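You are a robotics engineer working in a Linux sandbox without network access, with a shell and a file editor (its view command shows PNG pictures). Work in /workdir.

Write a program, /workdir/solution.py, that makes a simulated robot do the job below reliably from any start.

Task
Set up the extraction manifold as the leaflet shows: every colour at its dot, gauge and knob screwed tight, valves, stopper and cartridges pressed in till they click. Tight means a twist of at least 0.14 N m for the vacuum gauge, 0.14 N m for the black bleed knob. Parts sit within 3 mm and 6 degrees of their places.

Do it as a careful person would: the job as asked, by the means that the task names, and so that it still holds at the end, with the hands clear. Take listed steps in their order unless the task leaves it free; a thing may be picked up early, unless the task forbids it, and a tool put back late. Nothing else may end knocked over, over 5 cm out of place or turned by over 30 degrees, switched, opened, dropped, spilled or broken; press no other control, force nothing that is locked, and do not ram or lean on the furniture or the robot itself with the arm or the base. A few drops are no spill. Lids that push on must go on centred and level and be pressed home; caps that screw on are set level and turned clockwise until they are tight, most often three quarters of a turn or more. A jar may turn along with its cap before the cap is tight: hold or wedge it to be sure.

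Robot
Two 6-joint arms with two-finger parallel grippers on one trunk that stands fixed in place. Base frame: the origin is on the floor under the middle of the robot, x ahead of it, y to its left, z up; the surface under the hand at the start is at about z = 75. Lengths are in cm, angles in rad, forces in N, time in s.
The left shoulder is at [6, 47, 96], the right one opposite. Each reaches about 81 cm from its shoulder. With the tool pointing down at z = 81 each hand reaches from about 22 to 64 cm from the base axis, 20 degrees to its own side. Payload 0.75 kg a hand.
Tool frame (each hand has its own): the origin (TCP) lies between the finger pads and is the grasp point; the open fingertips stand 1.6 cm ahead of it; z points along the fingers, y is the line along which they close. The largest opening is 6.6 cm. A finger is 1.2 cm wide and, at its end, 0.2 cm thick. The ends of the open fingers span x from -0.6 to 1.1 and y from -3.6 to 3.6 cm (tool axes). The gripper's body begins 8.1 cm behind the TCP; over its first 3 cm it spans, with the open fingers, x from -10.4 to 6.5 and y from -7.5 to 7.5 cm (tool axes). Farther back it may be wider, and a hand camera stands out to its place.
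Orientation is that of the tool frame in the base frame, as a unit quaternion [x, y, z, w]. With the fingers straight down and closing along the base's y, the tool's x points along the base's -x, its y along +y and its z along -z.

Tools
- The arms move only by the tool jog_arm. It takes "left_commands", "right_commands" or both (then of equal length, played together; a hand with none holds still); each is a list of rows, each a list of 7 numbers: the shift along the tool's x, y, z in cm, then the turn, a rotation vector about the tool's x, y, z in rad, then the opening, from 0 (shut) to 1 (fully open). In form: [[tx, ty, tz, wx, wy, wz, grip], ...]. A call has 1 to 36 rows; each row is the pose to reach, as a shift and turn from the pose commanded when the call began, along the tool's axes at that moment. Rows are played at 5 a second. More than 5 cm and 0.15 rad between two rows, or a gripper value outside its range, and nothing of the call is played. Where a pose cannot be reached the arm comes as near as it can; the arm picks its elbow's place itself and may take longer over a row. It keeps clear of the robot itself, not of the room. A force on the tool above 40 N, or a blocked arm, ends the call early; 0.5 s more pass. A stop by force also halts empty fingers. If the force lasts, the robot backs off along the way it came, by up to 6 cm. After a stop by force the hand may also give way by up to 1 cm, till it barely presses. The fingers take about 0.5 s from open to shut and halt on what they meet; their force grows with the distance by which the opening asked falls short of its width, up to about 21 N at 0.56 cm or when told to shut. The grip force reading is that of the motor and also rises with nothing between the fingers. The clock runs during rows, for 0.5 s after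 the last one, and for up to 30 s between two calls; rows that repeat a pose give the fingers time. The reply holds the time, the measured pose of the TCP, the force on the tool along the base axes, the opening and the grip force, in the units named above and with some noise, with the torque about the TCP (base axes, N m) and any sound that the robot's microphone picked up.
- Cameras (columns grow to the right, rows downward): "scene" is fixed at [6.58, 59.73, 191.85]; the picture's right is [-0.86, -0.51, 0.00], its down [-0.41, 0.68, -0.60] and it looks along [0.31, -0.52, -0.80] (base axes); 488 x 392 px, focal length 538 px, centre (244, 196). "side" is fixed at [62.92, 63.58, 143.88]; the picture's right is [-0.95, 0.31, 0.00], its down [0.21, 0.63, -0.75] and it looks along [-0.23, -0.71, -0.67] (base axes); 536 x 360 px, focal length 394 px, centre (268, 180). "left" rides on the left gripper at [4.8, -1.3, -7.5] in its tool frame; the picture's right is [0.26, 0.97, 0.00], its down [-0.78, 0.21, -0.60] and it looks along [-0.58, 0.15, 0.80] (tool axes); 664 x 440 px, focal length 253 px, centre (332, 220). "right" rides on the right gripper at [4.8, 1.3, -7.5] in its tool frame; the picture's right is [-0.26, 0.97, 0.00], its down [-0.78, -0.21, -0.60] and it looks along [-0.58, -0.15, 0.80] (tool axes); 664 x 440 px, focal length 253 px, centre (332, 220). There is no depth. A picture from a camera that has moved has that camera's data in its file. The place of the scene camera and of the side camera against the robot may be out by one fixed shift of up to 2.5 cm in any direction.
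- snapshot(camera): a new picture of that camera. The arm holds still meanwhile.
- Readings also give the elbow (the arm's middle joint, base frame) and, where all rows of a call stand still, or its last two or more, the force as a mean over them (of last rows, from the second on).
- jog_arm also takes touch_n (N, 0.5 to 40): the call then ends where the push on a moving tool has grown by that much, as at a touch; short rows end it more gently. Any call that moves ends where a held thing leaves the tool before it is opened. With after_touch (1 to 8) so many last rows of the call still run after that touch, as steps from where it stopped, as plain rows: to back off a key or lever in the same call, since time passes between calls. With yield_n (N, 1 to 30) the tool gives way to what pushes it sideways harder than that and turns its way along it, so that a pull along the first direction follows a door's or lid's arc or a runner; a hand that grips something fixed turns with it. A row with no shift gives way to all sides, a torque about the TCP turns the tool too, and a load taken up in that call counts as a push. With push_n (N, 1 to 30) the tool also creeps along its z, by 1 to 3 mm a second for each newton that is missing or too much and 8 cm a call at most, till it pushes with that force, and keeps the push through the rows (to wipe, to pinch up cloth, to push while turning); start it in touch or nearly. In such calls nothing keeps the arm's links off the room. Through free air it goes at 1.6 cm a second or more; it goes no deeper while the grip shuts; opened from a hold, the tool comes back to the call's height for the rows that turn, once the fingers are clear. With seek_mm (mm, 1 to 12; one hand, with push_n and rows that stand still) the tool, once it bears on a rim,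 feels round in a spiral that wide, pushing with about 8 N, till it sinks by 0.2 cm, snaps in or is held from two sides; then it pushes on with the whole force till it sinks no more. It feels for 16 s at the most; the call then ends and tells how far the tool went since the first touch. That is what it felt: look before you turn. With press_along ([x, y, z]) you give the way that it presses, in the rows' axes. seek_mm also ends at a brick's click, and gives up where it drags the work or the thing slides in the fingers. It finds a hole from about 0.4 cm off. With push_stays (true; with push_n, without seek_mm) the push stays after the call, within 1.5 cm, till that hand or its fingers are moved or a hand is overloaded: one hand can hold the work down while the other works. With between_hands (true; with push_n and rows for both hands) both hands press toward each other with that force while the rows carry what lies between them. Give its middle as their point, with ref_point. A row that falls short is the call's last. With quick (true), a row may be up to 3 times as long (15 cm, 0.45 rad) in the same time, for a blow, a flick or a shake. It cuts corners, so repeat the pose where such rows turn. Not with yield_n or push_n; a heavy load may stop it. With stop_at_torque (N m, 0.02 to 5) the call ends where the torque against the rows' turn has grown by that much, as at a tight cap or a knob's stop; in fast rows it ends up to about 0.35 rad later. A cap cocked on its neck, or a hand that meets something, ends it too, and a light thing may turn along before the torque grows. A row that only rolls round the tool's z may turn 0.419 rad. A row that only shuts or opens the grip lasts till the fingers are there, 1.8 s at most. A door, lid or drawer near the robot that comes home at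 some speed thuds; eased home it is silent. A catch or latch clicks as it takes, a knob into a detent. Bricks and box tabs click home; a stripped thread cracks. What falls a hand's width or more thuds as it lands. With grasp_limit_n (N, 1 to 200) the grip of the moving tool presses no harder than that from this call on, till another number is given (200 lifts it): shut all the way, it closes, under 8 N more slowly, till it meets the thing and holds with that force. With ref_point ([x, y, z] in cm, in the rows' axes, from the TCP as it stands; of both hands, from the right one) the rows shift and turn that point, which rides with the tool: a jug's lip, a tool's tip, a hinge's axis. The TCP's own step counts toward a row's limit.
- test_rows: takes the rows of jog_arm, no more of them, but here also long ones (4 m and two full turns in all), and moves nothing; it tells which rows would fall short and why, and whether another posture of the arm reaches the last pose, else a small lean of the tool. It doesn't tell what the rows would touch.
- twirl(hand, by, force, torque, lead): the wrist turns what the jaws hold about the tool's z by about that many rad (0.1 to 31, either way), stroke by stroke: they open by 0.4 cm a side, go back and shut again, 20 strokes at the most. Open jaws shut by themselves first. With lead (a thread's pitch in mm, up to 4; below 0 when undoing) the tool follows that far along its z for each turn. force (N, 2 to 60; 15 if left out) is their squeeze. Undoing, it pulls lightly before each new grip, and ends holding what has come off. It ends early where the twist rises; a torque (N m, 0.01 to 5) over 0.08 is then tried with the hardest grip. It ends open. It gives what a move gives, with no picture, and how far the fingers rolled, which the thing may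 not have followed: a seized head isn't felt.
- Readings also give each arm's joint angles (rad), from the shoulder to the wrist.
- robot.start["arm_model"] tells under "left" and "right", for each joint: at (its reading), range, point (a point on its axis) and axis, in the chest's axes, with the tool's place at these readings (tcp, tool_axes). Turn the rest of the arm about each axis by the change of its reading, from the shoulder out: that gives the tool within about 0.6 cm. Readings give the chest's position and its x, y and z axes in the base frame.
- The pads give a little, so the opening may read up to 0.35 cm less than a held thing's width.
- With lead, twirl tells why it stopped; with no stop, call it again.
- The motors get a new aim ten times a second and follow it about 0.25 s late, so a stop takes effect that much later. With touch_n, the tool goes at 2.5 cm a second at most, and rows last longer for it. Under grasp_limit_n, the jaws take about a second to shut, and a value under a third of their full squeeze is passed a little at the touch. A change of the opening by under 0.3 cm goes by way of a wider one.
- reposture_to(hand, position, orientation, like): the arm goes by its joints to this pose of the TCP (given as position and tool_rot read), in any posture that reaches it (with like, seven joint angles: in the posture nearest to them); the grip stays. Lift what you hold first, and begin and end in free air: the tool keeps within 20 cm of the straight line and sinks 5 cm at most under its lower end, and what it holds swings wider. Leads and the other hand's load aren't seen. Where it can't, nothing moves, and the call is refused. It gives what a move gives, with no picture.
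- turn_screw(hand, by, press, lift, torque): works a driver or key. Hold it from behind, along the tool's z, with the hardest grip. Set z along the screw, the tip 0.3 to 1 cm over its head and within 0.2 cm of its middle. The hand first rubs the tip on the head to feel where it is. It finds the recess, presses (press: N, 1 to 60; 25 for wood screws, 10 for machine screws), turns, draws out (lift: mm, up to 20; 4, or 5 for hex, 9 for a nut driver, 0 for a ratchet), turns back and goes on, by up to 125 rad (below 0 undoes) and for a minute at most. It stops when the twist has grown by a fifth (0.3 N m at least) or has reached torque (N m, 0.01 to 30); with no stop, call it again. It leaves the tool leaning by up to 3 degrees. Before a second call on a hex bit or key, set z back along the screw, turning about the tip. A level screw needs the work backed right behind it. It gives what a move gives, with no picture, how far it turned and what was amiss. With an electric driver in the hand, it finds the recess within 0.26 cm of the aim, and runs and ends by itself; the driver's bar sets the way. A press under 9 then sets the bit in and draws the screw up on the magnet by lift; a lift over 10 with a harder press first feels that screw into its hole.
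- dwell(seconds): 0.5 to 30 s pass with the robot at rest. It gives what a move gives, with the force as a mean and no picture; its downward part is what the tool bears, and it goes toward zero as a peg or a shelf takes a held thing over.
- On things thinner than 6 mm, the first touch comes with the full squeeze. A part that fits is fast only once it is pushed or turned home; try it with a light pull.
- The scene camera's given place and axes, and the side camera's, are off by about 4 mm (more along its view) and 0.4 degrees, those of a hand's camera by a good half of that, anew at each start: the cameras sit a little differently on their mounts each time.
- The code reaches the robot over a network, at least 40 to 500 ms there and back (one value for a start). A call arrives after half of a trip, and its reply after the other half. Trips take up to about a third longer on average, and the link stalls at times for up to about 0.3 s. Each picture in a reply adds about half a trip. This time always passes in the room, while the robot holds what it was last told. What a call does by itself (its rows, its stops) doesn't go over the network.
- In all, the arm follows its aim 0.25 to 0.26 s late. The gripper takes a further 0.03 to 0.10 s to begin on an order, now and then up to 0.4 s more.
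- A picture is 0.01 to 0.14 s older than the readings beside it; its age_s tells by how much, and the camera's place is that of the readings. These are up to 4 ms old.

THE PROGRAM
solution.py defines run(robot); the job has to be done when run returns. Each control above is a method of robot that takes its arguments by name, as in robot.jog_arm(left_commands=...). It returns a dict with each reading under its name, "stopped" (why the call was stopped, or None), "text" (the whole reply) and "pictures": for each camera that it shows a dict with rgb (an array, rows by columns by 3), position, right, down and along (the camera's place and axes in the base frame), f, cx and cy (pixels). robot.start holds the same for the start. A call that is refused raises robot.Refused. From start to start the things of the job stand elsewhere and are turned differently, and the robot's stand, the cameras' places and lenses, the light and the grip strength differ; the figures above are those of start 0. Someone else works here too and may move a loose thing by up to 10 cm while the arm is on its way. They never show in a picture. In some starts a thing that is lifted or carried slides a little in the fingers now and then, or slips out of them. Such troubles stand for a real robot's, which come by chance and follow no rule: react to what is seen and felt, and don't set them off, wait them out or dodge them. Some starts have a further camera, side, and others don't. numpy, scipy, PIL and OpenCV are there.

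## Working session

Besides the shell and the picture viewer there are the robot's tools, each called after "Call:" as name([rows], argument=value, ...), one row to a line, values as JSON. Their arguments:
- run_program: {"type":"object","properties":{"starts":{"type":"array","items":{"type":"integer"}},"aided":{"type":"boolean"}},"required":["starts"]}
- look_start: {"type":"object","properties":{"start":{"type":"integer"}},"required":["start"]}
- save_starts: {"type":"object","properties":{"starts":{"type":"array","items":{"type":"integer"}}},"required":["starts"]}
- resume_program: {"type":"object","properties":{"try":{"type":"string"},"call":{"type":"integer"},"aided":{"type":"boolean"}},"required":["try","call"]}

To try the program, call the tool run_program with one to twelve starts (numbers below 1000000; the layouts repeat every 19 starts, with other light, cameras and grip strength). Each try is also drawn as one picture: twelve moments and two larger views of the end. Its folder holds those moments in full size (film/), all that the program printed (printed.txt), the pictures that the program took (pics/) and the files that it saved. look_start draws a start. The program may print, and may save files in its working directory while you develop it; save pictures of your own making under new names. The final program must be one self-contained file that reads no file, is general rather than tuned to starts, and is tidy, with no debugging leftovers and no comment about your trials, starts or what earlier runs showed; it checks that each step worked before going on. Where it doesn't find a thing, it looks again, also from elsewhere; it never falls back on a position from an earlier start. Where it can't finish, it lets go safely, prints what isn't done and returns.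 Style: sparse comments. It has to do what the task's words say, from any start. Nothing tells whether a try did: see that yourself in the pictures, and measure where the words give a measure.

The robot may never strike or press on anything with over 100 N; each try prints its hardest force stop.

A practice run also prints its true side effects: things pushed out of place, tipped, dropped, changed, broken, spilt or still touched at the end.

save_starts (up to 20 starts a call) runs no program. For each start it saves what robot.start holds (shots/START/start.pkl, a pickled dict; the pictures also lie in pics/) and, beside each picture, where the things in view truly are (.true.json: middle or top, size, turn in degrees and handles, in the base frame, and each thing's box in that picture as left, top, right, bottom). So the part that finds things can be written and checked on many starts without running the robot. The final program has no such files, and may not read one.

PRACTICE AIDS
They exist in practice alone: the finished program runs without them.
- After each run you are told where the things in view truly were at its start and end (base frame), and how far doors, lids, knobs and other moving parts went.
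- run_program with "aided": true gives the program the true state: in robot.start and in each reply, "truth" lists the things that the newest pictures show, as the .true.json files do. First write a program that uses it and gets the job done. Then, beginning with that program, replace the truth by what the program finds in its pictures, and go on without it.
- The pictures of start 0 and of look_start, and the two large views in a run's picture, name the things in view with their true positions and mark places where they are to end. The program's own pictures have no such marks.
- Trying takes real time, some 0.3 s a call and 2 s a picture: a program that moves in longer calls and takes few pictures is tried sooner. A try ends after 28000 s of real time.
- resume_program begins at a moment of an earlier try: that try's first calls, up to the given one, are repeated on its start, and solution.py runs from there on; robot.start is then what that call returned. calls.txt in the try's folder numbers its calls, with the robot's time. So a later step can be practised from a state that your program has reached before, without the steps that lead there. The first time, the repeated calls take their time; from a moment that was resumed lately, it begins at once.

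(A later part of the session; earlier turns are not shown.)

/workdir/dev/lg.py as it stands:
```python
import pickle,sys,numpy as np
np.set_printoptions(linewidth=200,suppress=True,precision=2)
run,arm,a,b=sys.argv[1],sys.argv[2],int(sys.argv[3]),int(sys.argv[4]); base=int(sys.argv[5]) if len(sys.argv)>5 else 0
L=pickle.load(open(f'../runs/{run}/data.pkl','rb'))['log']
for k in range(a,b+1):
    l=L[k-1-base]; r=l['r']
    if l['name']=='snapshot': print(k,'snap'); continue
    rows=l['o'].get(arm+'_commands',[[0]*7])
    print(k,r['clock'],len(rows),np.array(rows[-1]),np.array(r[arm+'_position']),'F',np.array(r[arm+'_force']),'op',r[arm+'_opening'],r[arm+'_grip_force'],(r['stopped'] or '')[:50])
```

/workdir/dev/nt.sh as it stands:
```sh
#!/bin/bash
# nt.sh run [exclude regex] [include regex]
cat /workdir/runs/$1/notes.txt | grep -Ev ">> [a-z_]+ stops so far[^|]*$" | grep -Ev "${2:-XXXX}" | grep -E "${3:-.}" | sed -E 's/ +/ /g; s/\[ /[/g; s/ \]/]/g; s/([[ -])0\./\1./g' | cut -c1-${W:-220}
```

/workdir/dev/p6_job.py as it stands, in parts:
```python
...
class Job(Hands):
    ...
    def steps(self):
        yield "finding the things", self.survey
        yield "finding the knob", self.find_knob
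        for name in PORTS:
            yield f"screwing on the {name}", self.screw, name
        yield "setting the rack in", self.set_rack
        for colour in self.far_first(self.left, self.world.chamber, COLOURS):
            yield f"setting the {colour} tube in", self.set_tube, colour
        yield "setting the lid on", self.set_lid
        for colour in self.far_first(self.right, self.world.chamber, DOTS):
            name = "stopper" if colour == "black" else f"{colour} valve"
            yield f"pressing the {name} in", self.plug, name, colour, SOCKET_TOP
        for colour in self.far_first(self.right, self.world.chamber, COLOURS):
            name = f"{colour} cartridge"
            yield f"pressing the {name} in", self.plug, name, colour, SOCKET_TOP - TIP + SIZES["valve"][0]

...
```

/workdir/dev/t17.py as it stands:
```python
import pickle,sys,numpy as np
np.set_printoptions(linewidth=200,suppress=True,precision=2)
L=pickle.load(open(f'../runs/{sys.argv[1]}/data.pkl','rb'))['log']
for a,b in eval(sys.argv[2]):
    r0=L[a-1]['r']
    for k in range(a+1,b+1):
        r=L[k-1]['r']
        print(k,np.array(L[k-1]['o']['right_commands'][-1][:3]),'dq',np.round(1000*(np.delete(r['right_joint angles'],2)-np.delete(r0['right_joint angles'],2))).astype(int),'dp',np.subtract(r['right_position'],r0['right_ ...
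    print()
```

Call:
run_program(starts=[105,106,107,108,109,110,111,112,113,114,115,117], aided=true)

```text
start 105: the program ran to its end; ended at 1035 s after 651 calls; force stops 0; side effects: none; picture: runs/025_start105/film.png
truly, at the start (base frame, cm): glass vacuum chamber middle [38.2, -8.6, 80.5], turned 29.0 degrees; white tube rack middle [42.7, -31.2, 79.3], turned -168.0 degrees; manifold lid middle [64.3, 2.7, 76.7], turned -86.0 degrees; red banded collection tube middle [60.8, 18.5, 79.8], turned -90.0 degrees; yellow banded collection tube middle [49.4, 18.5, 79.8], turned -90.0 degrees; green banded collection tube middle [64.6, 18.5, 79.8], turned -90.0 degrees; blue banded collection tube middle [53.2, 18.5, 79.8], turned -90.0 degrees; purple banded collection tube middle [57.0, 18.5, 79.8], turned -90.0 degrees; red flow valve middle [51.8, -43.0, 77.4], turned -90.0 degrees; red banded sorbent cartridge middle [65.1, -50.5, 78.8], turned -90.0 degrees; yellow flow valve middle [63.2, -43.0, 77.4], turned -90.0 degrees; yellow banded sorbent cartridge middle [57.5, -50.5, 78.8], turned -90.0 degrees; green flow valve middle [48.0, -43.0, 77.4], turned -90.0 degrees; green banded sorbent cartridge middle [53.7, -50.5, 78.8], turned -90.0 degrees; blue flow valve middle [67.0, -43.0, 77.4], turned -90.0 degrees; blue banded sorbent cartridge middle [61.3, -50.5, 78.8], turned -90.0 degrees
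truly, at the end (base frame, cm): glass vacuum chamber middle [26.3, -1.9, 80.5], turned 87.0 degrees; white tube rack middle [26.4, -2.3, 80.3], turned 88.0 degrees; manifold lid middle [26.3, -2.3, 87.0], turned 87.0 degrees; red banded collection tube middle [26.1, -10.3, 80.8], turned -147.0 degrees; yellow banded collection tube middle [26.2, -7.0, 80.8], turned -126.0 degrees; green banded collection tube middle [26.4, -3.9, 80.8], turned -132.0 degrees; blue banded collection tube middle [26.3, -0.7, 80.8], turned -132.0 degrees; purple banded collection tube middle [26.5, 2.4, 80.8], turned -132.0 degrees; red flow valve middle [26.0, -10.3, 89.6], turned -35.0 degrees; red banded sorbent cartridge middle [26.0, -10.3, 93.8], turned -25.0 degrees; yellow flow valve middle [26.1, -7.1, 89.6], turned -31.0 degrees; yellow banded sorbent cartridge middle [26.1, -7.1, 93.8], turned -23.0 degrees; green flow valve middle [26.3, -3.9, 89.6], turned -32.0 degrees; green banded sorbent cartridge middle [26.3, -3.9, 93.8], turned -20.0 degrees; blue flow valve middle [26.4, -0.7, 89.6], turned -29.0 degrees; blue banded sorbent cartridge middle [26.4, -0.7, 93.8], turned -20.0 degrees

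start 106: the program ran to its end; ended at 1200 s after 657 calls; force stops 0; side effects: none; picture: runs/025_start106/film.png
truly, at the start (base frame, cm): glass vacuum chamber middle [34.2, -9.6, 80.5], turned -82.0 degrees; white tube rack middle [56.0, -14.6, 79.3], turned -71.0 degrees; manifold lid middle [64.8, 12.8, 76.7], turned -89.0 degrees; red banded collection tube middle [60.8, 28.5, 79.8], turned -90.0 degrees; yellow banded collection tube middle [49.4, 28.5, 79.8], turned -90.0 degrees; green banded collection tube middle [64.6, 28.5, 79.8], turned -90.0 degrees; blue banded collection tube middle [53.2, 28.5, 79.8], turned -90.0 degrees; purple banded collection tube middle [57.0, 28.5, 79.8], turned -90.0 degrees; red flow valve middle [51.8, -33.0, 77.4], turned -90.0 degrees; red banded sorbent cartridge middle [65.1, -40.5, 78.8], turned -90.0 degrees; yellow flow valve middle [63.2, -33.0, 77.4], turned -90.0 degrees; yellow banded sorbent cartridge middle [57.5, -40.5, 78.8], turned -90.0 degrees; green flow valve middle [48.0, -33.0, 77.4], turned -90.0 degrees; green banded sorbent cartridge middle [53.7, -40.5, 78.8], turned -90.0 degrees; blue flow valve middle [67.0, -33.0, 77.4], turned -90.0 degrees; blue banded sorbent cartridge middle [61.3, -40.5, 78.8], turned -90.0 degrees
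truly, at the end (base frame, cm): glass vacuum chamber middle [25.7, -2.8, 80.5], turned -87.0 degrees; white tube rack middle [25.9, -2.2, 80.3], turned -87.0 degrees; manifold lid middle [25.7, -2.7, 87.4], turned -88.0 degrees; red banded collection tube middle [25.6, 6.0, 80.8], turned -153.0 degrees; yellow banded collection tube middle [25.8, 2.8, 80.8], turned -135.0 degrees; green banded collection tube middle [25.9, -0.4, 80.8], turned -139.0 degrees; blue banded collection tube middle [26.1, -3.7, 80.8], turned -139.0 degrees; purple banded collection tube middle [26.1, -6.9, 80.8], turned -141.0 degrees; red flow valve middle [25.3, 5.4, 89.7], turned -37.0 degrees; red banded sorbent cartridge middle [25.3, 5.5, 93.9], turned -28.0 degrees; yellow flow valve middle [25.5, 2.2, 89.8], turned -36.0 degrees; yellow banded sorbent cartridge middle [25.5, 2.3, 94.0], turned -30.0 degrees; green flow valve middle [25.6, -1.0, 89.9], turned -37.0 degrees; green banded sorbent cartridge middle [25.6, -0.9, 94.1], turned -32.0 degrees; blue banded sorbent cartridge middle [25.7, -3.9, 94.3], turned -32.0 degrees; purple flow valve middle [25.9, -7.4, 90.2], turned -41.0 degrees

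start 107: the program ran to its end; ended at 551 s after 269 calls; force stops 0; side effects: none; picture: runs/025_start107/film.png
truly, at the start (base frame, cm): glass vacuum chamber middle [43.1, -8.8, 80.5], turned -130.0 degrees; white tube rack middle [65.6, -14.9, 79.3], turned -86.0 degrees; manifold lid middle [65.0, 11.0, 76.7], turned -90.0 degrees; red banded collection tube middle [60.8, 28.5, 79.8], turned -90.0 degrees; yellow banded collection tube middle [49.4, 28.5, 79.8], turned -90.0 degrees; green banded collection tube middle [64.6, 28.5, 79.8], turned -90.0 degrees; blue banded collection tube middle [53.2, 28.5, 79.8], turned -90.0 degrees; purple banded collection tube middle [57.0, 28.5, 79.8], turned -90.0 degrees; red flow valve middle [51.8, -33.0, 77.4], turned -90.0 degrees; red banded sorbent cartridge middle [65.1, -40.5, 78.8], turned -90.0 degrees; yellow flow valve middle [63.2, -33.0, 77.4], turned -90.0 degrees; yellow banded sorbent cartridge middle [57.5, -40.5, 78.8], turned -90.0 degrees; green flow valve middle [48.0, -33.0, 77.4], turned -90.0 degrees; green banded sorbent cartridge middle [53.7, -40.5, 78.8], turned -90.0 degrees; blue flow valve middle [67.0, -33.0, 77.4], turned -90.0 degrees; blue banded sorbent cartridge middle [61.3, -40.5, 78.8], turned -90.0 degrees
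truly, at the end (base frame, cm): glass vacuum chamber middle [25.6, -2.5, 80.5], turned -88.0 degrees; white tube rack middle [65.6, -14.9, 79.3], turned -86.0 degrees; manifold lid middle [65.0, 11.0, 76.7], turned -90.0 degrees; red banded collection tube middle [60.8, 28.5, 79.8], turned -90.0 degrees; yellow banded collection tube middle [49.4, 28.5, 79.8], turned -90.0 degrees; green banded collection tube middle [64.6, 28.5, 79.8], turned -90.0 degrees; blue banded collection tube middle [53.2, 28.5, 79.8], turned -90.0 degrees; purple banded collection tube middle [57.0, 28.5, 79.8], turned -90.0 degrees; red flow valve middle [51.8, -33.0, 77.4], turned -90.0 degrees; red banded sorbent cartridge middle [65.1, -40.5, 78.8], turned -90.0 degrees; yellow flow valve middle [63.2, -33.0, 77.4], turned -90.0 degrees; yellow banded sorbent cartridge middle [57.5, -40.5, 78.8], turned -90.0 degrees; green flow valve middle [48.0, -33.0, 77.4], turned -90.0 degrees; green banded sorbent cartridge middle [53.7, -40.5, 78.8], turned -90.0 degrees; blue flow valve middle [67.0, -33.0, 77.4], turned -90.0 degrees; blue banded sorbent cartridge middle [61.3, -40.5, 78.8], turned -90.0 degrees
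setting the rack in: the rack was not where expected
setting the rack in: the rack was not where expected
setting the rack in: the rack was not where expected
setting the rack in: the rack was not where expected
NOT DONE setting the rack in

start 108: the program ran to its end; ended at 1100 s after 660 calls; force stops 0; side effects: none; picture: runs/025_start108/film.png
truly, at the start (base frame, cm): glass vacuum chamber middle [31.7, -22.2, 80.5], turned -89.0 degrees; white tube rack middle [54.9, -13.9, 79.3], turned -91.0 degrees; manifold lid middle [64.3, 12.4, 76.7], turned -96.0 degrees; red banded collection tube middle [60.8, 28.5, 79.8], turned -90.0 degrees; yellow banded collection tube middle [49.4, 28.5, 79.8], turned -90.0 degrees; green banded collection tube middle [64.6, 28.5, 79.8], turned -90.0 degrees; blue banded collection tube middle [53.2, 28.5, 79.8], turned -90.0 degrees; purple banded collection tube middle [57.0, 28.5, 79.8], turned -90.0 degrees; red flow valve middle [51.8, -33.0, 77.4], turned -90.0 degrees; red banded sorbent cartridge middle [65.1, -40.5, 78.8], turned -90.0 degrees; yellow flow valve middle [63.2, -33.0, 77.4], turned -90.0 degrees; yellow banded sorbent cartridge middle [57.5, -40.5, 78.8], turned -90.0 degrees; green flow valve middle [48.0, -33.0, 77.4], turned -90.0 degrees; green banded sorbent cartridge middle [53.7, -40.5, 78.8], turned -90.0 degrees; blue flow valve middle [67.0, -33.0, 77.4], turned -90.0 degrees; blue banded sorbent cartridge middle [61.3, -40.5, 78.8], turned -90.0 degrees
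truly, at the end (base frame, cm): glass vacuum chamber middle [25.9, -2.0, 80.5], turned -90.0 degrees; white tube rack middle [26.1, -1.4, 80.3], turned -90.0 degrees; manifold lid middle [25.9, -1.6, 87.0], turned -89.0 degrees; red banded collection tube middle [26.2, 6.7, 80.8], turned -158.0 degrees; yellow banded collection tube middle [26.2, 3.4, 80.8], turned -138.0 degrees; green banded collection tube middle [26.2, 0.2, 80.8], turned -138.0 degrees; blue banded collection tube middle [26.3, -2.8, 80.8], turned -137.0 degrees; purple banded collection tube middle [26.2, -6.0, 80.8], turned -140.0 degrees; red flow valve middle [25.9, 6.4, 89.6], turned -37.0 degrees; red banded sorbent cartridge middle [25.9, 6.4, 93.8], turned -28.0 degrees; yellow flow valve middle [25.9, 3.2, 89.7], turned -35.0 degrees; yellow banded sorbent cartridge middle [25.9, 3.2, 93.9], turned -34.0 degrees; green flow valve middle [25.9, 0.0, 89.6], turned -41.0 degrees; green banded sorbent cartridge middle [25.9, -0.1, 93.8], turned -33.0 degrees; blue flow valve middle [26.0, -3.2, 89.6], turned -38.0 degrees; blue banded sorbent cartridge middle [26.0, -3.2, 93.8], turned -38.0 degrees

start 109: the program ran to its end; ended at 938 s after 606 calls; force stops 0; side effects: none; picture: runs/025_start109/film.png
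truly, at the start (base frame, cm): glass vacuum chamber middle [44.2, -5.1, 80.5], turned 97.0 degrees; white tube rack middle [61.8, -16.8, 79.3], turned 104.0 degrees; manifold lid middle [63.3, 9.7, 76.7], turned -89.0 degrees; red banded collection tube middle [60.8, 28.5, 79.8], turned -90.0 degrees; yellow banded collection tube middle [49.4, 28.5, 79.8], turned -90.0 degrees; green banded collection tube middle [64.6, 28.5, 79.8], turned -90.0 degrees; blue banded collection tube middle [53.2, 28.5, 79.8], turned -90.0 degrees; purple banded collection tube middle [57.0, 28.5, 79.8], turned -90.0 degrees; red flow valve middle [51.8, -33.0, 77.4], turned -90.0 degrees; red banded sorbent cartridge middle [65.1, -40.5, 78.8], turned -90.0 degrees; yellow flow valve middle [63.2, -33.0, 77.4], turned -90.0 degrees; yellow banded sorbent cartridge middle [57.5, -40.5, 78.8], turned -90.0 degrees; green flow valve middle [48.0, -33.0, 77.4], turned -90.0 degrees; green banded sorbent cartridge middle [53.7, -40.5, 78.8], turned -90.0 degrees; blue flow valve middle [67.0, -33.0, 77.4], turned -90.0 degrees; blue banded sorbent cartridge middle [61.3, -40.5, 78.8], turned -90.0 degrees
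truly, at the end (base frame, cm): glass vacuum chamber middle [25.8, -1.7, 80.5], turned 95.0 degrees; white tube rack middle [26.0, -2.0, 80.3], turned 95.0 degrees; manifold lid middle [25.9, -2.3, 87.4], turned 95.0 degrees; red banded collection tube middle [26.8, -10.1, 80.8], turned -153.0 degrees; yellow banded collection tube middle [26.5, -6.7, 80.8], turned -136.0 degrees; green banded collection tube middle [26.2, -3.6, 80.8], turned -141.0 degrees; blue banded collection tube middle [26.0, -0.4, 80.8], turned -136.0 degrees; purple banded collection tube middle [25.6, 2.9, 80.8], turned -137.0 degrees; red flow valve middle [26.6, -10.2, 90.3], turned -45.0 degrees; red banded sorbent cartridge middle [26.6, -10.1, 94.5], turned -30.0 degrees; yellow flow valve middle [26.3, -7.0, 90.1], turned -40.0 degrees; yellow banded sorbent cartridge middle [26.3, -7.0, 94.4], turned -34.0 degrees; green flow valve middle [26.0, -3.8, 90.1], turned -18.0 degrees; green banded sorbent cartridge middle [26.0, -3.8, 94.3], turned -30.0 degrees; blue flow valve middle [25.7, -0.7, 89.9], turned -36.0 degrees; blue banded sorbent cartridge middle [25.7, -0.5, 94.1], turned -36.0 degrees
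screwing on the gauge: the gauge slipped out of the fingers
screwing on the gauge: the gauge is lost
screwing on the gauge: the gauge is lost
screwing on the gauge: the gauge is lost
NOT DONE screwing on the gauge

start 110: the program ran to its end; ended at 1182 s after 647 calls; force stops 0; side effects: none; picture: runs/025_start110/film.png
truly, at the start (base frame, cm): glass vacuum chamber middle [40.8, -8.2, 80.5], turned -86.0 degrees; white tube rack middle [56.8, -23.9, 79.3], turned -90.0 degrees; manifold lid middle [64.8, 5.6, 76.7], turned -90.0 degrees; red banded collection tube middle [60.8, 23.5, 79.8], turned -90.0 degrees; yellow banded collection tube middle [49.4, 23.5, 79.8], turned -90.0 degrees; green banded collection tube middle [64.6, 23.5, 79.8], turned -90.0 degrees; blue banded collection tube middle [53.2, 23.5, 79.8], turned -90.0 degrees; purple banded collection tube middle [57.0, 23.5, 79.8], turned -90.0 degrees; red flow valve middle [51.8, -38.0, 77.4], turned -90.0 degrees; red banded sorbent cartridge middle [65.1, -45.5, 78.8], turned -90.0 degrees; yellow flow valve middle [63.2, -38.0, 77.4], turned -90.0 degrees; yellow banded sorbent cartridge middle [57.5, -45.5, 78.8], turned -90.0 degrees; green flow valve middle [48.0, -38.0, 77.4], turned -90.0 degrees; green banded sorbent cartridge middle [53.7, -45.5, 78.8], turned -90.0 degrees; blue flow valve middle [67.0, -38.0, 77.4], turned -90.0 degrees; blue banded sorbent cartridge middle [61.3, -45.5, 78.8], turned -90.0 degrees
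truly, at the end (base frame, cm): glass vacuum chamber middle [26.0, -2.6, 80.5], turned -86.0 degrees; white tube rack middle [26.1, -2.2, 80.3], turned -87.0 degrees; manifold lid middle [26.0, -2.2, 87.0], turned -86.0 degrees; red banded collection tube middle [25.8, 5.7, 80.8], turned -149.0 degrees; yellow banded collection tube middle [26.0, 2.5, 80.8], turned -128.0 degrees; green banded collection tube middle [26.2, -0.7, 80.8], turned -138.0 degrees; blue banded collection tube middle [26.1, -3.8, 80.8], turned -134.0 degrees; purple banded collection tube middle [26.4, -6.9, 80.8], turned -140.0 degrees; red flow valve middle [25.5, 5.8, 89.6], turned -32.0 degrees; red banded sorbent cartridge middle [25.5, 5.8, 93.8], turned -30.0 degrees; yellow banded sorbent cartridge middle [25.7, 2.7, 93.8], turned -24.0 degrees; green flow valve middle [25.9, -0.6, 89.6], turned -35.0 degrees; green banded sorbent cartridge middle [25.9, -0.6, 93.8], turned -25.0 degrees; blue banded sorbent cartridge middle [26.1, -3.8, 93.8], turned -50.0 degrees; purple banded sorbent cartridge middle [26.2, -6.9, 93.8], turned -30.0 degrees; black port stopper middle [26.4, -10.1, 89.3], turned -40.0 degrees

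start 111: the program ran to its end; ended at 582 s after 265 calls; force stops 0; side effects: none; picture: runs/025_start111/film.png
truly, at the start (base frame, cm): glass vacuum chamber middle [47.0, -6.7, 80.5], turned -92.0 degrees; white tube rack middle [65.8, -18.1, 79.3], turned -76.0 degrees; manifold lid middle [64.0, 8.0, 76.7], turned -96.0 degrees; red banded collection tube middle [60.8, 28.5, 79.8], turned -90.0 degrees; yellow banded collection tube middle [49.4, 28.5, 79.8], turned -90.0 degrees; green banded collection tube middle [64.6, 28.5, 79.8], turned -90.0 degrees; blue banded collection tube middle [53.2, 28.5, 79.8], turned -90.0 degrees; purple banded collection tube middle [57.0, 28.5, 79.8], turned -90.0 degrees; red flow valve middle [51.8, -33.0, 77.4], turned -90.0 degrees; red banded sorbent cartridge middle [65.1, -40.5, 78.8], turned -90.0 degrees; yellow flow valve middle [63.2, -33.0, 77.4], turned -90.0 degrees; yellow banded sorbent cartridge middle [57.5, -40.5, 78.8], turned -90.0 degrees; green flow valve middle [48.0, -33.0, 77.4], turned -90.0 degrees; green banded sorbent cartridge middle [53.7, -40.5, 78.8], turned -90.0 degrees; blue flow valve middle [67.0, -33.0, 77.4], turned -90.0 degrees; blue banded sorbent cartridge middle [61.3, -40.5, 78.8], turned -90.0 degrees
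truly, at the end (base frame, cm): glass vacuum chamber middle [27.0, -1.4, 80.5], turned -90.0 degrees; white tube rack middle [65.8, -18.1, 79.3], turned -76.0 degrees; manifold lid middle [64.0, 8.0, 76.7], turned -96.0 degrees; red banded collection tube middle [60.8, 28.5, 79.8], turned -90.0 degrees; yellow banded collection tube middle [49.4, 28.5, 79.8], turned -90.0 degrees; green banded collection tube middle [64.6, 28.5, 79.8], turned -90.0 degrees; blue banded collection tube middle [53.2, 28.5, 79.8], turned -90.0 degrees; purple banded collection tube middle [57.0, 28.5, 79.8], turned -90.0 degrees; red flow valve middle [51.8, -33.0, 77.4], turned -90.0 degrees; red banded sorbent cartridge middle [65.1, -40.5, 78.8], turned -90.0 degrees; yellow flow valve middle [63.2, -33.0, 77.4], turned -90.0 degrees; yellow banded sorbent cartridge middle [57.5, -40.5, 78.8], turned -90.0 degrees; green flow valve middle [48.0, -33.0, 77.4], turned -90.0 degrees; green banded sorbent cartridge middle [53.7, -40.5, 78.8], turned -90.0 degrees; blue flow valve middle [67.0, -33.0, 77.4], turned -90.0 degrees; blue banded sorbent cartridge middle [61.3, -40.5, 78.8], turned -90.0 degrees
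setting the rack in: the rack was not where expected
setting the rack in: the rack was not where expected
setting the rack in: the rack was not where expected
setting the rack in: the rack was not where expected
NOT DONE setting the rack in

start 112: the program ran to its end; ended at 1112 s after 684 calls; force stops 0; side effects: none; picture: runs/025_start112/film.png
truly, at the start (base frame, cm): glass vacuum chamber middle [42.0, -13.0, 80.5], turned -99.0 degrees; white tube rack middle [58.4, -26.7, 79.3], turned 74.0 degrees; manifold lid middle [62.8, 2.5, 76.7], turned -94.0 degrees; red banded collection tube middle [60.8, 18.5, 79.8], turned -90.0 degrees; yellow banded collection tube middle [49.4, 18.5, 79.8], turned -90.0 degrees; green banded collection tube middle [64.6, 18.5, 79.8], turned -90.0 degrees; blue banded collection tube middle [53.2, 18.5, 79.8], turned -90.0 degrees; purple banded collection tube middle [57.0, 18.5, 79.8], turned -90.0 degrees; red flow valve middle [51.8, -43.0, 77.4], turned -90.0 degrees; red banded sorbent cartridge middle [65.1, -50.5, 78.8], turned -90.0 degrees; yellow flow valve middle [63.2, -43.0, 77.4], turned -90.0 degrees; yellow banded sorbent cartridge middle [57.5, -50.5, 78.8], turned -90.0 degrees; green flow valve middle [48.0, -43.0, 77.4], turned -90.0 degrees; green banded sorbent cartridge middle [53.7, -50.5, 78.8], turned -90.0 degrees; blue flow valve middle [67.0, -43.0, 77.4], turned -90.0 degrees; blue banded sorbent cartridge middle [61.3, -50.5, 78.8], turned -90.0 degrees
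truly, at the end (base frame, cm): glass vacuum chamber middle [26.5, -1.5, 80.5], turned -90.0 degrees; white tube rack middle [26.4, -0.9, 80.3], turned -90.0 degrees; manifold lid middle [26.4, -1.1, 87.0], turned -90.0 degrees; red banded collection tube middle [26.4, 7.1, 80.8], turned -154.0 degrees; yellow banded collection tube middle [26.3, 3.9, 80.8], turned -127.0 degrees; green banded collection tube middle [26.4, 0.5, 80.8], turned -142.0 degrees; blue banded collection tube middle [26.5, -2.4, 80.8], turned -132.0 degrees; purple banded collection tube middle [26.3, -5.8, 80.8], turned -130.0 degrees; red banded sorbent cartridge middle [26.4, 7.0, 93.9], turned 11.0 degrees; yellow flow valve middle [26.4, 3.7, 89.6], turned -38.0 degrees; yellow banded sorbent cartridge middle [26.4, 3.7, 93.8], turned -17.0 degrees; green flow valve middle [26.4, 0.5, 89.7], turned -29.0 degrees; green banded sorbent cartridge middle [26.5, 0.5, 94.0], turned -9.0 degrees; blue flow valve middle [26.4, -2.7, 89.6], turned -30.0 degrees; blue banded sorbent cartridge middle [26.4, -2.7, 93.8], turned -21.0 degrees; purple flow valve middle [26.4, -5.9, 89.6], turned -33.0 degrees

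start 113: the program ran to its end; ended at 1051 s after 652 calls; force stops 0; side effects: none; picture: runs/025_start113/film.png
truly, at the start (base frame, cm): glass vacuum chamber middle [41.0, -8.3, 80.5], turned 83.0 degrees; white tube rack middle [61.4, -14.0, 79.3], turned 89.0 degrees; manifold lid middle [64.0, 13.5, 76.7], turned -89.0 degrees; red banded collection tube middle [60.8, 28.5, 79.8], turned -90.0 degrees; yellow banded collection tube middle [49.4, 28.5, 79.8], turned -90.0 degrees; green banded collection tube middle [64.6, 28.5, 79.8], turned -90.0 degrees; blue banded collection tube middle [53.2, 28.5, 79.8], turned -90.0 degrees; purple banded collection tube middle [57.0, 28.5, 79.8], turned -90.0 degrees; red flow valve middle [51.8, -33.0, 77.4], turned -90.0 degrees; red banded sorbent cartridge middle [65.1, -40.5, 78.8], turned -90.0 degrees; yellow flow valve middle [63.2, -33.0, 77.4], turned -90.0 degrees; yellow banded sorbent cartridge middle [57.5, -40.5, 78.8], turned -90.0 degrees; green flow valve middle [48.0, -33.0, 77.4], turned -90.0 degrees; green banded sorbent cartridge middle [53.7, -40.5, 78.8], turned -90.0 degrees; blue flow valve middle [67.0, -33.0, 77.4], turned -90.0 degrees; blue banded sorbent cartridge middle [61.3, -40.5, 78.8], turned -90.0 degrees
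truly, at the end (base frame, cm): glass vacuum chamber middle [26.0, -2.3, 80.5], turned 83.0 degrees; white tube rack middle [25.8, -2.9, 80.3], turned 83.0 degrees; manifold lid middle [26.0, -2.8, 87.0], turned 83.0 degrees; red banded collection tube middle [24.6, -10.9, 80.8], turned -166.0 degrees; yellow banded collection tube middle [25.0, -7.7, 80.8], turned -138.0 degrees; green banded collection tube middle [65.0, 28.5, 79.8], turned -163.0 degrees; blue banded collection tube middle [25.8, -1.4, 80.8], turned -136.0 degrees; purple banded collection tube middle [26.2, 1.8, 80.8], turned -149.0 degrees; red flow valve middle [25.0, -10.7, 89.6], turned -44.0 degrees; red banded sorbent cartridge middle [25.0, -10.8, 93.8], turned -28.0 degrees; yellow flow valve middle [25.4, -7.6, 89.6], turned -39.0 degrees; yellow banded sorbent cartridge middle [25.4, -7.6, 93.8], turned -34.0 degrees; green flow valve middle [25.8, -4.4, 89.6], turned -41.0 degrees; green banded sorbent cartridge middle [25.8, -4.4, 93.8], turned -34.0 degrees; blue flow valve middle [26.2, -1.2, 89.6], turned -33.0 degrees; blue banded sorbent cartridge middle [26.2, -1.2, 93.8], turned -31.0 degrees
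screwing on the gauge: the gauge is not in its place
screwing on the gauge: the gauge is lost
screwing on the gauge: the gauge is lost
screwing on the gauge: the gauge is lost
NOT DONE screwing on the gauge
setting the green tube in: the left fingers closed to 0.0 cm instead of 1.6
setting the green tube in: the green tube is lost
setting the green tube in: the green tube is lost
setting the green tube in: the green tube is lost
NOT DONE setting the green tube in
setting the lid on: the left arm was stopped: stopped in row 14 (left hand): the held thing left the tool; the commanded pose is now the measured one

start 114: the program ran to its end; ended at 974 s after 676 calls; force stops 0; side effects: none; picture: runs/025_start114/film.png
truly, at the start (base frame, cm): glass vacuum chamber middle [37.6, -6.0, 80.5], turned 60.0 degrees; white tube rack middle [64.5, -13.2, 79.3], turned 87.0 degrees; manifold lid middle [65.0, 11.6, 76.7], turned -91.0 degrees; red banded collection tube middle [60.8, 28.5, 79.8], turned -90.0 degrees; yellow banded collection tube middle [49.4, 28.5, 79.8], turned -90.0 degrees; green banded collection tube middle [64.6, 28.5, 79.8], turned -90.0 degrees; blue banded collection tube middle [53.2, 28.5, 79.8], turned -90.0 degrees; purple banded collection tube middle [57.0, 28.5, 79.8], turned -90.0 degrees; red flow valve middle [51.8, -33.0, 77.4], turned -90.0 degrees; red banded sorbent cartridge middle [65.1, -40.5, 78.8], turned -90.0 degrees; yellow flow valve middle [63.2, -33.0, 77.4], turned -90.0 degrees; yellow banded sorbent cartridge middle [57.5, -40.5, 78.8], turned -90.0 degrees; green flow valve middle [48.0, -33.0, 77.4], turned -90.0 degrees; green banded sorbent cartridge middle [53.7, -40.5, 78.8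], turned -90.0 degrees; blue flow valve middle [67.0, -33.0, 77.4], turned -90.0 degrees; blue banded sorbent cartridge middle [61.3, -40.5, 78.8], turned -90.0 degrees
truly, at the end (base frame, cm): glass vacuum chamber middle [26.9, -1.1, 80.5], turned 87.0 degrees; white tube rack middle [26.8, -1.6, 80.3], turned 87.0 degrees; manifold lid middle [26.9, -1.5, 87.0], turned 87.0 degrees; red banded collection tube middle [26.4, -9.7, 80.8], turned -153.0 degrees; yellow banded collection tube middle [26.5, -6.3, 80.8], turned -137.0 degrees; green banded collection tube middle [26.6, -3.4, 80.8], turned -140.0 degrees; blue banded collection tube middle [26.7, 0.1, 80.8], turned -141.0 degrees; purple banded collection tube middle [26.9, 3.1, 80.8], turned -146.0 degrees; red flow valve middle [26.5, -9.5, 89.6], turned -44.0 degrees; red banded sorbent cartridge middle [26.5, -9.4, 93.8], turned -36.0 degrees; yellow flow valve middle [26.7, -6.3, 89.7], turned -41.0 degrees; yellow banded sorbent cartridge middle [26.6, -6.2, 93.8], turned -37.0 degrees; green flow valve middle [26.8, -3.1, 89.6], turned -42.0 degrees; green banded sorbent cartridge middle [26.8, -3.1, 93.8], turned -35.0 degrees; blue banded sorbent cartridge middle [27.0, 0.1, 93.9], turned -35.0 degrees; purple flow valve middle [27.2, 3.3, 89.6], turned -37.0 degrees

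start 115: the program ran to its end; ended at 1000 s after 656 calls; force stops 0; side effects: none; picture: runs/025_start115/film.png
truly, at the start (base frame, cm): glass vacuum chamber middle [40.4, -10.5, 80.5], turned 118.0 degrees; white tube rack middle [63.6, -17.8, 79.3], turned -75.0 degrees; manifold lid middle [64.2, 8.9, 76.7], turned -92.0 degrees; red banded collection tube middle [60.8, 28.5, 79.8], turned -90.0 degrees; yellow banded collection tube middle [49.4, 28.5, 79.8], turned -90.0 degrees; green banded collection tube middle [64.6, 28.5, 79.8], turned -90.0 degrees; blue banded collection tube middle [53.2, 28.5, 79.8], turned -90.0 degrees; purple banded collection tube middle [57.0, 28.5, 79.8], turned -90.0 degrees; red flow valve middle [51.8, -33.0, 77.4], turned -90.0 degrees; red banded sorbent cartridge middle [65.1, -40.5, 78.8], turned -90.0 degrees; yellow flow valve middle [63.2, -33.0, 77.4], turned -90.0 degrees; yellow banded sorbent cartridge middle [57.5, -40.5, 78.8], turned -90.0 degrees; green flow valve middle [48.0, -33.0, 77.4], turned -90.0 degrees; green banded sorbent cartridge middle [53.7, -40.5, 78.8], turned -90.0 degrees; blue flow valve middle [67.0, -33.0, 77.4], turned -90.0 degrees; blue banded sorbent cartridge middle [61.3, -40.5, 78.8], turned -90.0 degrees
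truly, at the end (base frame, cm): glass vacuum chamber middle [27.3, -1.3, 80.5], turned 85.0 degrees; white tube rack middle [27.2, -1.8, 80.3], turned 85.0 degrees; manifold lid middle [27.3, -1.7, 87.0], turned 85.0 degrees; red banded collection tube middle [26.4, -9.8, 80.8], turned -159.0 degrees; yellow banded collection tube middle [26.7, -6.6, 80.8], turned -137.0 degrees; green banded collection tube middle [27.0, -3.5, 80.8], turned -140.0 degrees; blue banded collection tube middle [27.3, -0.2, 80.8], turned -141.0 degrees; purple banded collection tube middle [27.5, 3.0, 80.8], turned -140.0 degrees; red flow valve middle [26.7, -9.7, 89.6], turned -45.0 degrees; red banded sorbent cartridge middle [26.8, -9.7, 93.8], turned -41.0 degrees; yellow flow valve middle [27.0, -6.5, 89.6], turned -40.0 degrees; yellow banded sorbent cartridge middle [27.0, -6.5, 93.8], turned -35.0 degrees; green flow valve middle [27.2, -3.4, 89.6], turned -43.0 degrees; green banded sorbent cartridge middle [27.2, -3.4, 93.8], turned -34.0 degrees; blue flow valve middle [27.5, -0.1, 89.6], turned -37.0 degrees; blue banded sorbent cartridge middle [27.5, -0.2, 93.8], turned -31.0 degrees
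screwing on the gauge: the gauge is not in its place
screwing on the gauge: the gauge is lost
screwing on the gauge: the gauge is lost
screwing on the gauge: the gauge is lost
NOT DONE screwing on the gauge
setting the rack in: the rack was not where expected
setting the rack in: the rack was not where expected

start 117: the program ran to its end; ended at 1278 s after 674 calls; force stops 0; side effects: none; picture: runs/025_start117/film.png
truly, at the start (base frame, cm): glass vacuum chamber middle [33.2, -2.9, 80.5], turned -50.0 degrees; white tube rack middle [60.3, -18.1, 79.3], turned -95.0 degrees; manifold lid middle [64.4, 9.4, 76.7], turned -90.0 degrees; red banded collection tube middle [60.8, 28.5, 79.8], turned -90.0 degrees; yellow banded collection tube middle [49.4, 28.5, 79.8], turned -90.0 degrees; green banded collection tube middle [64.6, 28.5, 79.8], turned -90.0 degrees; blue banded collection tube middle [53.2, 28.5, 79.8], turned -90.0 degrees; purple banded collection tube middle [57.0, 28.5, 79.8], turned -90.0 degrees; red flow valve middle [51.8, -33.0, 77.4], turned -90.0 degrees; red banded sorbent cartridge middle [65.1, -40.5, 78.8], turned -90.0 degrees; yellow flow valve middle [63.2, -33.0, 77.4], turned -90.0 degrees; yellow banded sorbent cartridge middle [57.5, -40.5, 78.8], turned -90.0 degrees; green flow valve middle [48.0, -33.0, 77.4], turned -90.0 degrees; green banded sorbent cartridge middle [53.7, -40.5, 78.8], turned -90.0 degrees; blue flow valve middle [67.0, -33.0, 77.4], turned -90.0 degrees; blue banded sorbent cartridge middle [61.3, -40.5, 78.8], turned -90.0 degrees
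truly, at the end (base frame, cm): glass vacuum chamber middle [26.3, -2.4, 80.5], turned -95.0 degrees; white tube rack middle [26.4, -2.0, 80.3], turned -94.0 degrees; manifold lid middle [26.4, -2.0, 87.0], turned -95.0 degrees; red banded collection tube middle [27.0, 6.1, 80.8], turned -158.0 degrees; yellow banded collection tube middle [26.7, 2.8, 80.8], turned -144.0 degrees; green banded collection tube middle [26.5, -0.2, 80.8], turned -139.0 degrees; blue banded collection tube middle [26.3, -3.5, 80.8], turned -144.0 degrees; purple banded collection tube middle [26.2, -6.7, 80.8], turned -140.0 degrees; red flow valve middle [27.0, 5.9, 89.7], turned -38.0 degrees; red banded sorbent cartridge middle [27.0, 5.9, 94.0], turned -31.0 degrees; yellow flow valve middle [26.8, 2.8, 89.7], turned -34.0 degrees; yellow banded sorbent cartridge middle [26.8, 2.8, 94.0], turned -27.0 degrees; green flow valve middle [26.5, -0.5, 89.6], turned -43.0 degrees; green banded sorbent cartridge middle [26.5, -0.5, 93.8], turned -31.0 degrees; blue flow valve middle [26.2, -3.6, 89.7], turned -37.0 degrees; blue banded sorbent cartridge middle [26.2, -3.7, 93.9], turned -31.0 degrees
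setting the lid on: the lid was not where expected
setting the lid on: the left fingers closed to 0.0 cm instead of 1.22
```

```bash
cd /workdir/dev
for r in 105 106 108 109 110 112 113 114 115 117; do echo "## $r"; ./nt.sh 025_start$r XXX "dipped|down .* [234]\.|open |seat |felt|lid held" | grep -v checkpoint | cut -d' ' -f2- | tr '\n' ';' | cut -c1-400; echo;  ./nt.sh 025_start$r | awk '/lid held/{p=1} /seat lid/{p=0} p' | grep -E "miss|entered|look" | cut -d' ' -f2- | tr '\n' ';' | cut -c1-300; echo; done
```

```text
## 105
dipped [-.08 .1 -1.59] [-. .01] 3.94;down [-.08 -.2 -8.61] 3.94;open 4.33;seat rack .69 92 [.09 .27 .43] [-.38 -.43 -.02 -.07];down [.03 .05 -.6] 2.75;seat lid .86 109 [.06 .04 .24] [.21 .22 .23 .24];

look right ['rac+', 'cha-'] [26.5 -1.99 1.53];look right ['cha-'];look right ['cha-'];miss [.05 -.1 .18] [-. . -.];entered [.04 .05 -.6];look right ['cha-'];

## 106
dipped [-.01 .22 -1.59] [.01 -.02] 3.92;down [.03 -.01 -8.6] 3.92;open 4.32;seat rack .9 125 [.03 .03 .38] [.01 -.18 -.19 -.38];down [-.05 .01 -.63] 2.76;seat lid .94 105 [.04 .08 .18] [.18 .07 .17 .07];

look right ['rac-', 'cha-'];look right ['rac-', 'cha-'];look right ['rac+', 'cha-'] [26.22 -2.01 -1.53];look right ['cha-'];look right ['cha-'];miss [-.03 -.01 .15] [-. -. .];entered [-.06 .01 -.63];look right ['cha-'];

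## 108
dipped [-.2 .15 -1.75] [.01 .01] 3.94;down [-.16 -.08 -8.54] 3.94;open 4.37;seat rack .73 99 [.07 .1 .51] [-.03 -.22 -.31 -.51];seat rack .78 102 [.03 .05 .33] [.06 -.28 .01 -.33];down [.01 .02 -.67] 2.77;seat lid .9 105 [.05 .02 .22] [.22 .11 .13 .02];

look right ['rac+', 'cha-'] [26.8 -1.36 -1.56];look right ['cha-'];look right ['cha-'];miss [-.02 -.03 .2] [-. . .01];entered [-. .02 -.63];look right ['cha-'];

## 109
dipped [.08 .14 -1.69] [-.01 -.01] 3.94;down [.11 .03 -8.63] 3.94;open 4.32;seat rack .97 133 [.07 .06 .13] [-.13 -.1 -.04 -.01];down [.1 . -.63] 2.78;seat lid .94 121 [.06 .07 .22] [.22 .15 .18 .1];

look right ['rac+', 'cha-'] [26.28 -1.89 1.65];look right ['cha-'];look right ['cha-'];miss [.03 -.05 .19] [-. -. .];entered [.1 -. -.63];look right ['cha-'];

## 110
dipped [-.06 .14 -1.67] [.01 -.01] 3.96;down [-.1 -.06 -8.59] 3.96;open 4.36;seat rack .83 114 [.04 .04 .38] [-.01 -.19 -.2 -.38];down [.02 .11 -.59] 2.77;seat lid .93 118 [.03 .03 .21] [.2 .12 .21 .13];

look right ['rac-', 'cha-'];look right ['rac-', 'cha-'];look right ['rac-', 'cha-'];look right ['cha-'];look right ['cha-'];miss [-.09 -.22 -.15] [-.01 . -.];entered [.01 .1 -.59];look right ['cha-'];

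## 112
dipped [-.25 .16 -1.53] [.01 -.02] 3.96;down [-.25 -.11 -8.68] 3.96;open 4.36;seat rack .97 134 [.03 .09 .24] [. -.1 -.14 -.24];down [-.07 .02 -.76] 2.77;seat lid .95 109 [.06 .12 .22] [.18 .1 .22 .14];

look right ['rac+', 'cha-'] [26.85 -1.32 -1.58];look right ['cha-'];look right ['cha-'];miss [-.11 -.09 .02] [-. . -.];entered [-.07 .01 -.76];look right ['cha-'];

## 113
dipped [.04 .1 -1.5] [-.01 -.] 3.94;down [-.13 -.03 -8.52] 3.94;open 4.66;seat rack .97 131 [.06 .14 .32] [-.21 -.32 .01 -.09];down [.01 .01 -.65] 2.76;seat lid .93 110 [.11 .14 .2] [.2 .14 .19 .13];

look left ['rac+', 'cha-'] [25.67 -2.33 1.46];look left ['cha-'];look left ['cha-'];miss [-.23 .06 .36] [-. .01 .];entered [.01 . -.63];look right ['cha-'];

## 114
dipped [.25 .15 -1.37] [-.02 -.02] 3.95;down [.01 -.26 -8.48] 3.95;open 4.37;seat rack .8 106 [.12 .08 .26] [-.14 -.26 -.03 -.15];down [.08 .02 -.65] 2.78;seat lid .94 122 [.03 .12 .14] [.14 .1 .12 .07];

look right ['rac+', 'cha-'] [26.95 -1.79 1.52];look right ['cha-'];look right ['cha-'];miss [.01 -.14 .2] [. . .];entered [.06 .02 -.65];look right ['cha-'];

## 115
dipped [.07 .19 -1.61] [-.01 -.02] 3.95;down [.22 -.04 -8.53] 3.95;open 4.35;seat rack .98 133 [.07 .13 .18] [-.18 -.16 -.11 -.1];down [.07 -.01 -.69] 2.77;seat lid .93 118 [.11 .05 .17] [.17 .08 .12 .03];

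look left ['rac+', 'cha-'] [26.83 -1.67 1.49];look left ['cha-'];look left ['cha-'];miss [-.17 .07 .2] [.01 . -.01];entered [.07 -. -.67];look right ['cha-'];

## 117
dipped [.08 .3 -1.43] [.01 -.01] 3.94;down [.03 .06 -8.34] 3.94;open 4.35;seat rack .69 93 [.11 .04 .45] [-.07 -.23 -.29 -.45];down [-.02 -.04 -.67] 2.75;seat lid .91 82 [.01 .1 .19] [.19 .12 .14 .07];

look left ['rac+', 'cha-'] [26. -1.79 -1.65];look left ['cha-'];look left ['cha-'];miss [-.09 .09 .] [.01 . -.];entered [-.03 -. -.56];look right ['cha-'];
```

```bash
cd /workdir/dev; for r in 106 109; do echo "## $r"; ./nt.sh 025_start$r | awk '/seat lid/{p=1} p' | grep -E "clicked|straight|inspect|no click|##|TROUB|lid-" | cut -d' ' -f1- | sed 's/ pressing the//; s/look right//' | tr '\n' ';' | sed 's/;[0-9/]* ##/\n/g' | cut -c1-260; echo; done
```

```text
## 106
405/110 ## 11 red valve in;426/116 no click [-. -.02 -.3];428/117  ['lid-'];430/118  ['lid-'];433/118 clicked [-.01 -.04 -.64];437/119 inspect [-. .02 -.01]
 12 yellow valve in;454/124 clicked [.02 -.02 -.75];458/125 inspect [-.02 .02 -.07]
 13 green valve in;475/130 clicked [.04 .04 -.82];479/131 inspect [. .01 -.06]
 14 blue valve in;497/136 clicked [-.01 -.05 -.79];501/137 inspect [.03 .01 -.02]
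 15 purple valve in;518/142 clicked [.04 .01 -.63];522/143 inspect [-.01 .02 -.02]
 16 stopper in;538/148 clicked [.04 .01 -.71];542/149 inspect [-. .02 .01]
 17 red cartridge in;559/154 clicked [-.06 -.01 -.67];563/155 inspect [.02 -.01 -.]
 18 yellow cartridge in;579/160 clicked [-.01 .07 -.55];583/161 inspect [-.04 .02 .05]
 19 green cartridge in;599/166 clicked [-. -.01 -.68];603/167 inspect [-.04 .02 -.08]
 20 blue cartridge in;624/173 no click [-.24 -.07 -.49];626/174  ['lid-'];628/175  ['lid-'];630/175 clicked [.04 .06 -.15];634/176  ['lid-'];634/176 inspect [-.23 .03 .32]
 21 purple cartridge in;649/181 clicked [.16 .16 -.01];651/181 straightened [.1 .01 -.05];655/182  ['lid-'];655/182 inspect [-.09 .1 .35];

## 109
370/106 ## 11 stopper in;385/111 clicked [-.05 .05 -.67];389/112 inspect [. .02 .03]
 12 purple valve in;405/117 clicked [. .05 -.66];409/118 inspect [.04 -. -.06]
 13 blue valve in;426/123 clicked [.03 -.09 -.77];430/124 inspect [.04 -.03 -.01]
 14 green valve in;447/129 clicked [-. -.02 -.86];451/130 inspect [.01 . -.07]
 15 yellow valve in;468/135 clicked [.05 -.01 -.77];472/136 inspect [.01 .01 -.04]
 16 red valve in;485/141  ['lid-'];489/141 clicked [.04 .03 -.77];493/142 inspect [.01 . -.06]
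 17 purple cartridge in;509/147 clicked [.02 -.03 -.82];513/148 inspect [-. .01 -.05]
 18 blue cartridge in;529/153 clicked [.06 . -.75];533/154 inspect [-.02 .04 .01]
 19 green cartridge in;554/160 no click [-.11 -.1 -.5];556/161  ['lid-'];558/162  ['lid-'];560/162 clicked [.12 .13 -.33];562/162 straightened [. -.07 -.26];566/163 inspect [.04 .04 .22]
 20 yellow cartridge in;579/168  ['lid-'];581/168 clicked [.05 .03 -.08];585/169 inspect [.05 .06 .28]
 21 red cartridge in;598/174  ['lid-'];600/174 clicked [.03 .1 -.01];604/175  ['lid-'];604/175 inspect [.13 -.03 .3];
```

```bash
cd /workdir/dev; python t17.py 025_start106 "[(418,425),(616,623),(628,630)]" | cut -c1-120; python t17.py 025_start109 "[(546,553),(558,560)]" | cut -c1-120; for r in 105 106 108 109 110 112 113 114 115 117; do grep -c "no click" ../runs/025_start$r/notes.txt; python lg.py 025_start$r right 1 600 | grep -E "op 1\.[2-5][0-9]* [1-3][0-9]" | tail -1 | awk '{print $NF}'; done | paste - - | tr '\n' ';'
```

```text
0	33.1;2	33.1;2	28.1;1	23.7;1	22.1;4	32.8;0	31.1;0	21.1;0	24.9;0	33.3;Traceback (most recent call last):
  File "/workdir/dev/t17.py", line 8, in <module>
    print(k,np.array(L[k-1]['o']['right_commands'][-1][:3]),'dq',np.round(1000*(np.delete(r['right_joint angles'],2)-np.delete(r0['right_joint angles'],2))).astype(int),'dp',np.subtract(r['right_position'],r0['right_position']),'F',r['right_force'],'snap' in r['text'])
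                                                                                                                               ~~^^^^^^^^^^^^^^^^^^^^^^
KeyError: 'right_joint angles'
Traceback (most recent call last):
  File "/workdir/dev/t17.py", line 8, in <module>
    print(k,np.array(L[k-1]['o']['right_commands'][-1][:3]),'dq',np.round(1000*(np.delete(r['right_joint angles'],2)-np.delete(r0['right_joint angles'],2))).astype(int),'dp',np.subtract(r['right_position'],r0['right_position']),'F',r['right_force'],'snap' in r['text'])
                                                                                                                               ~~^^^^^^^^^^^^^^^^^^^^^^
KeyError: 'right_joint angles'
```

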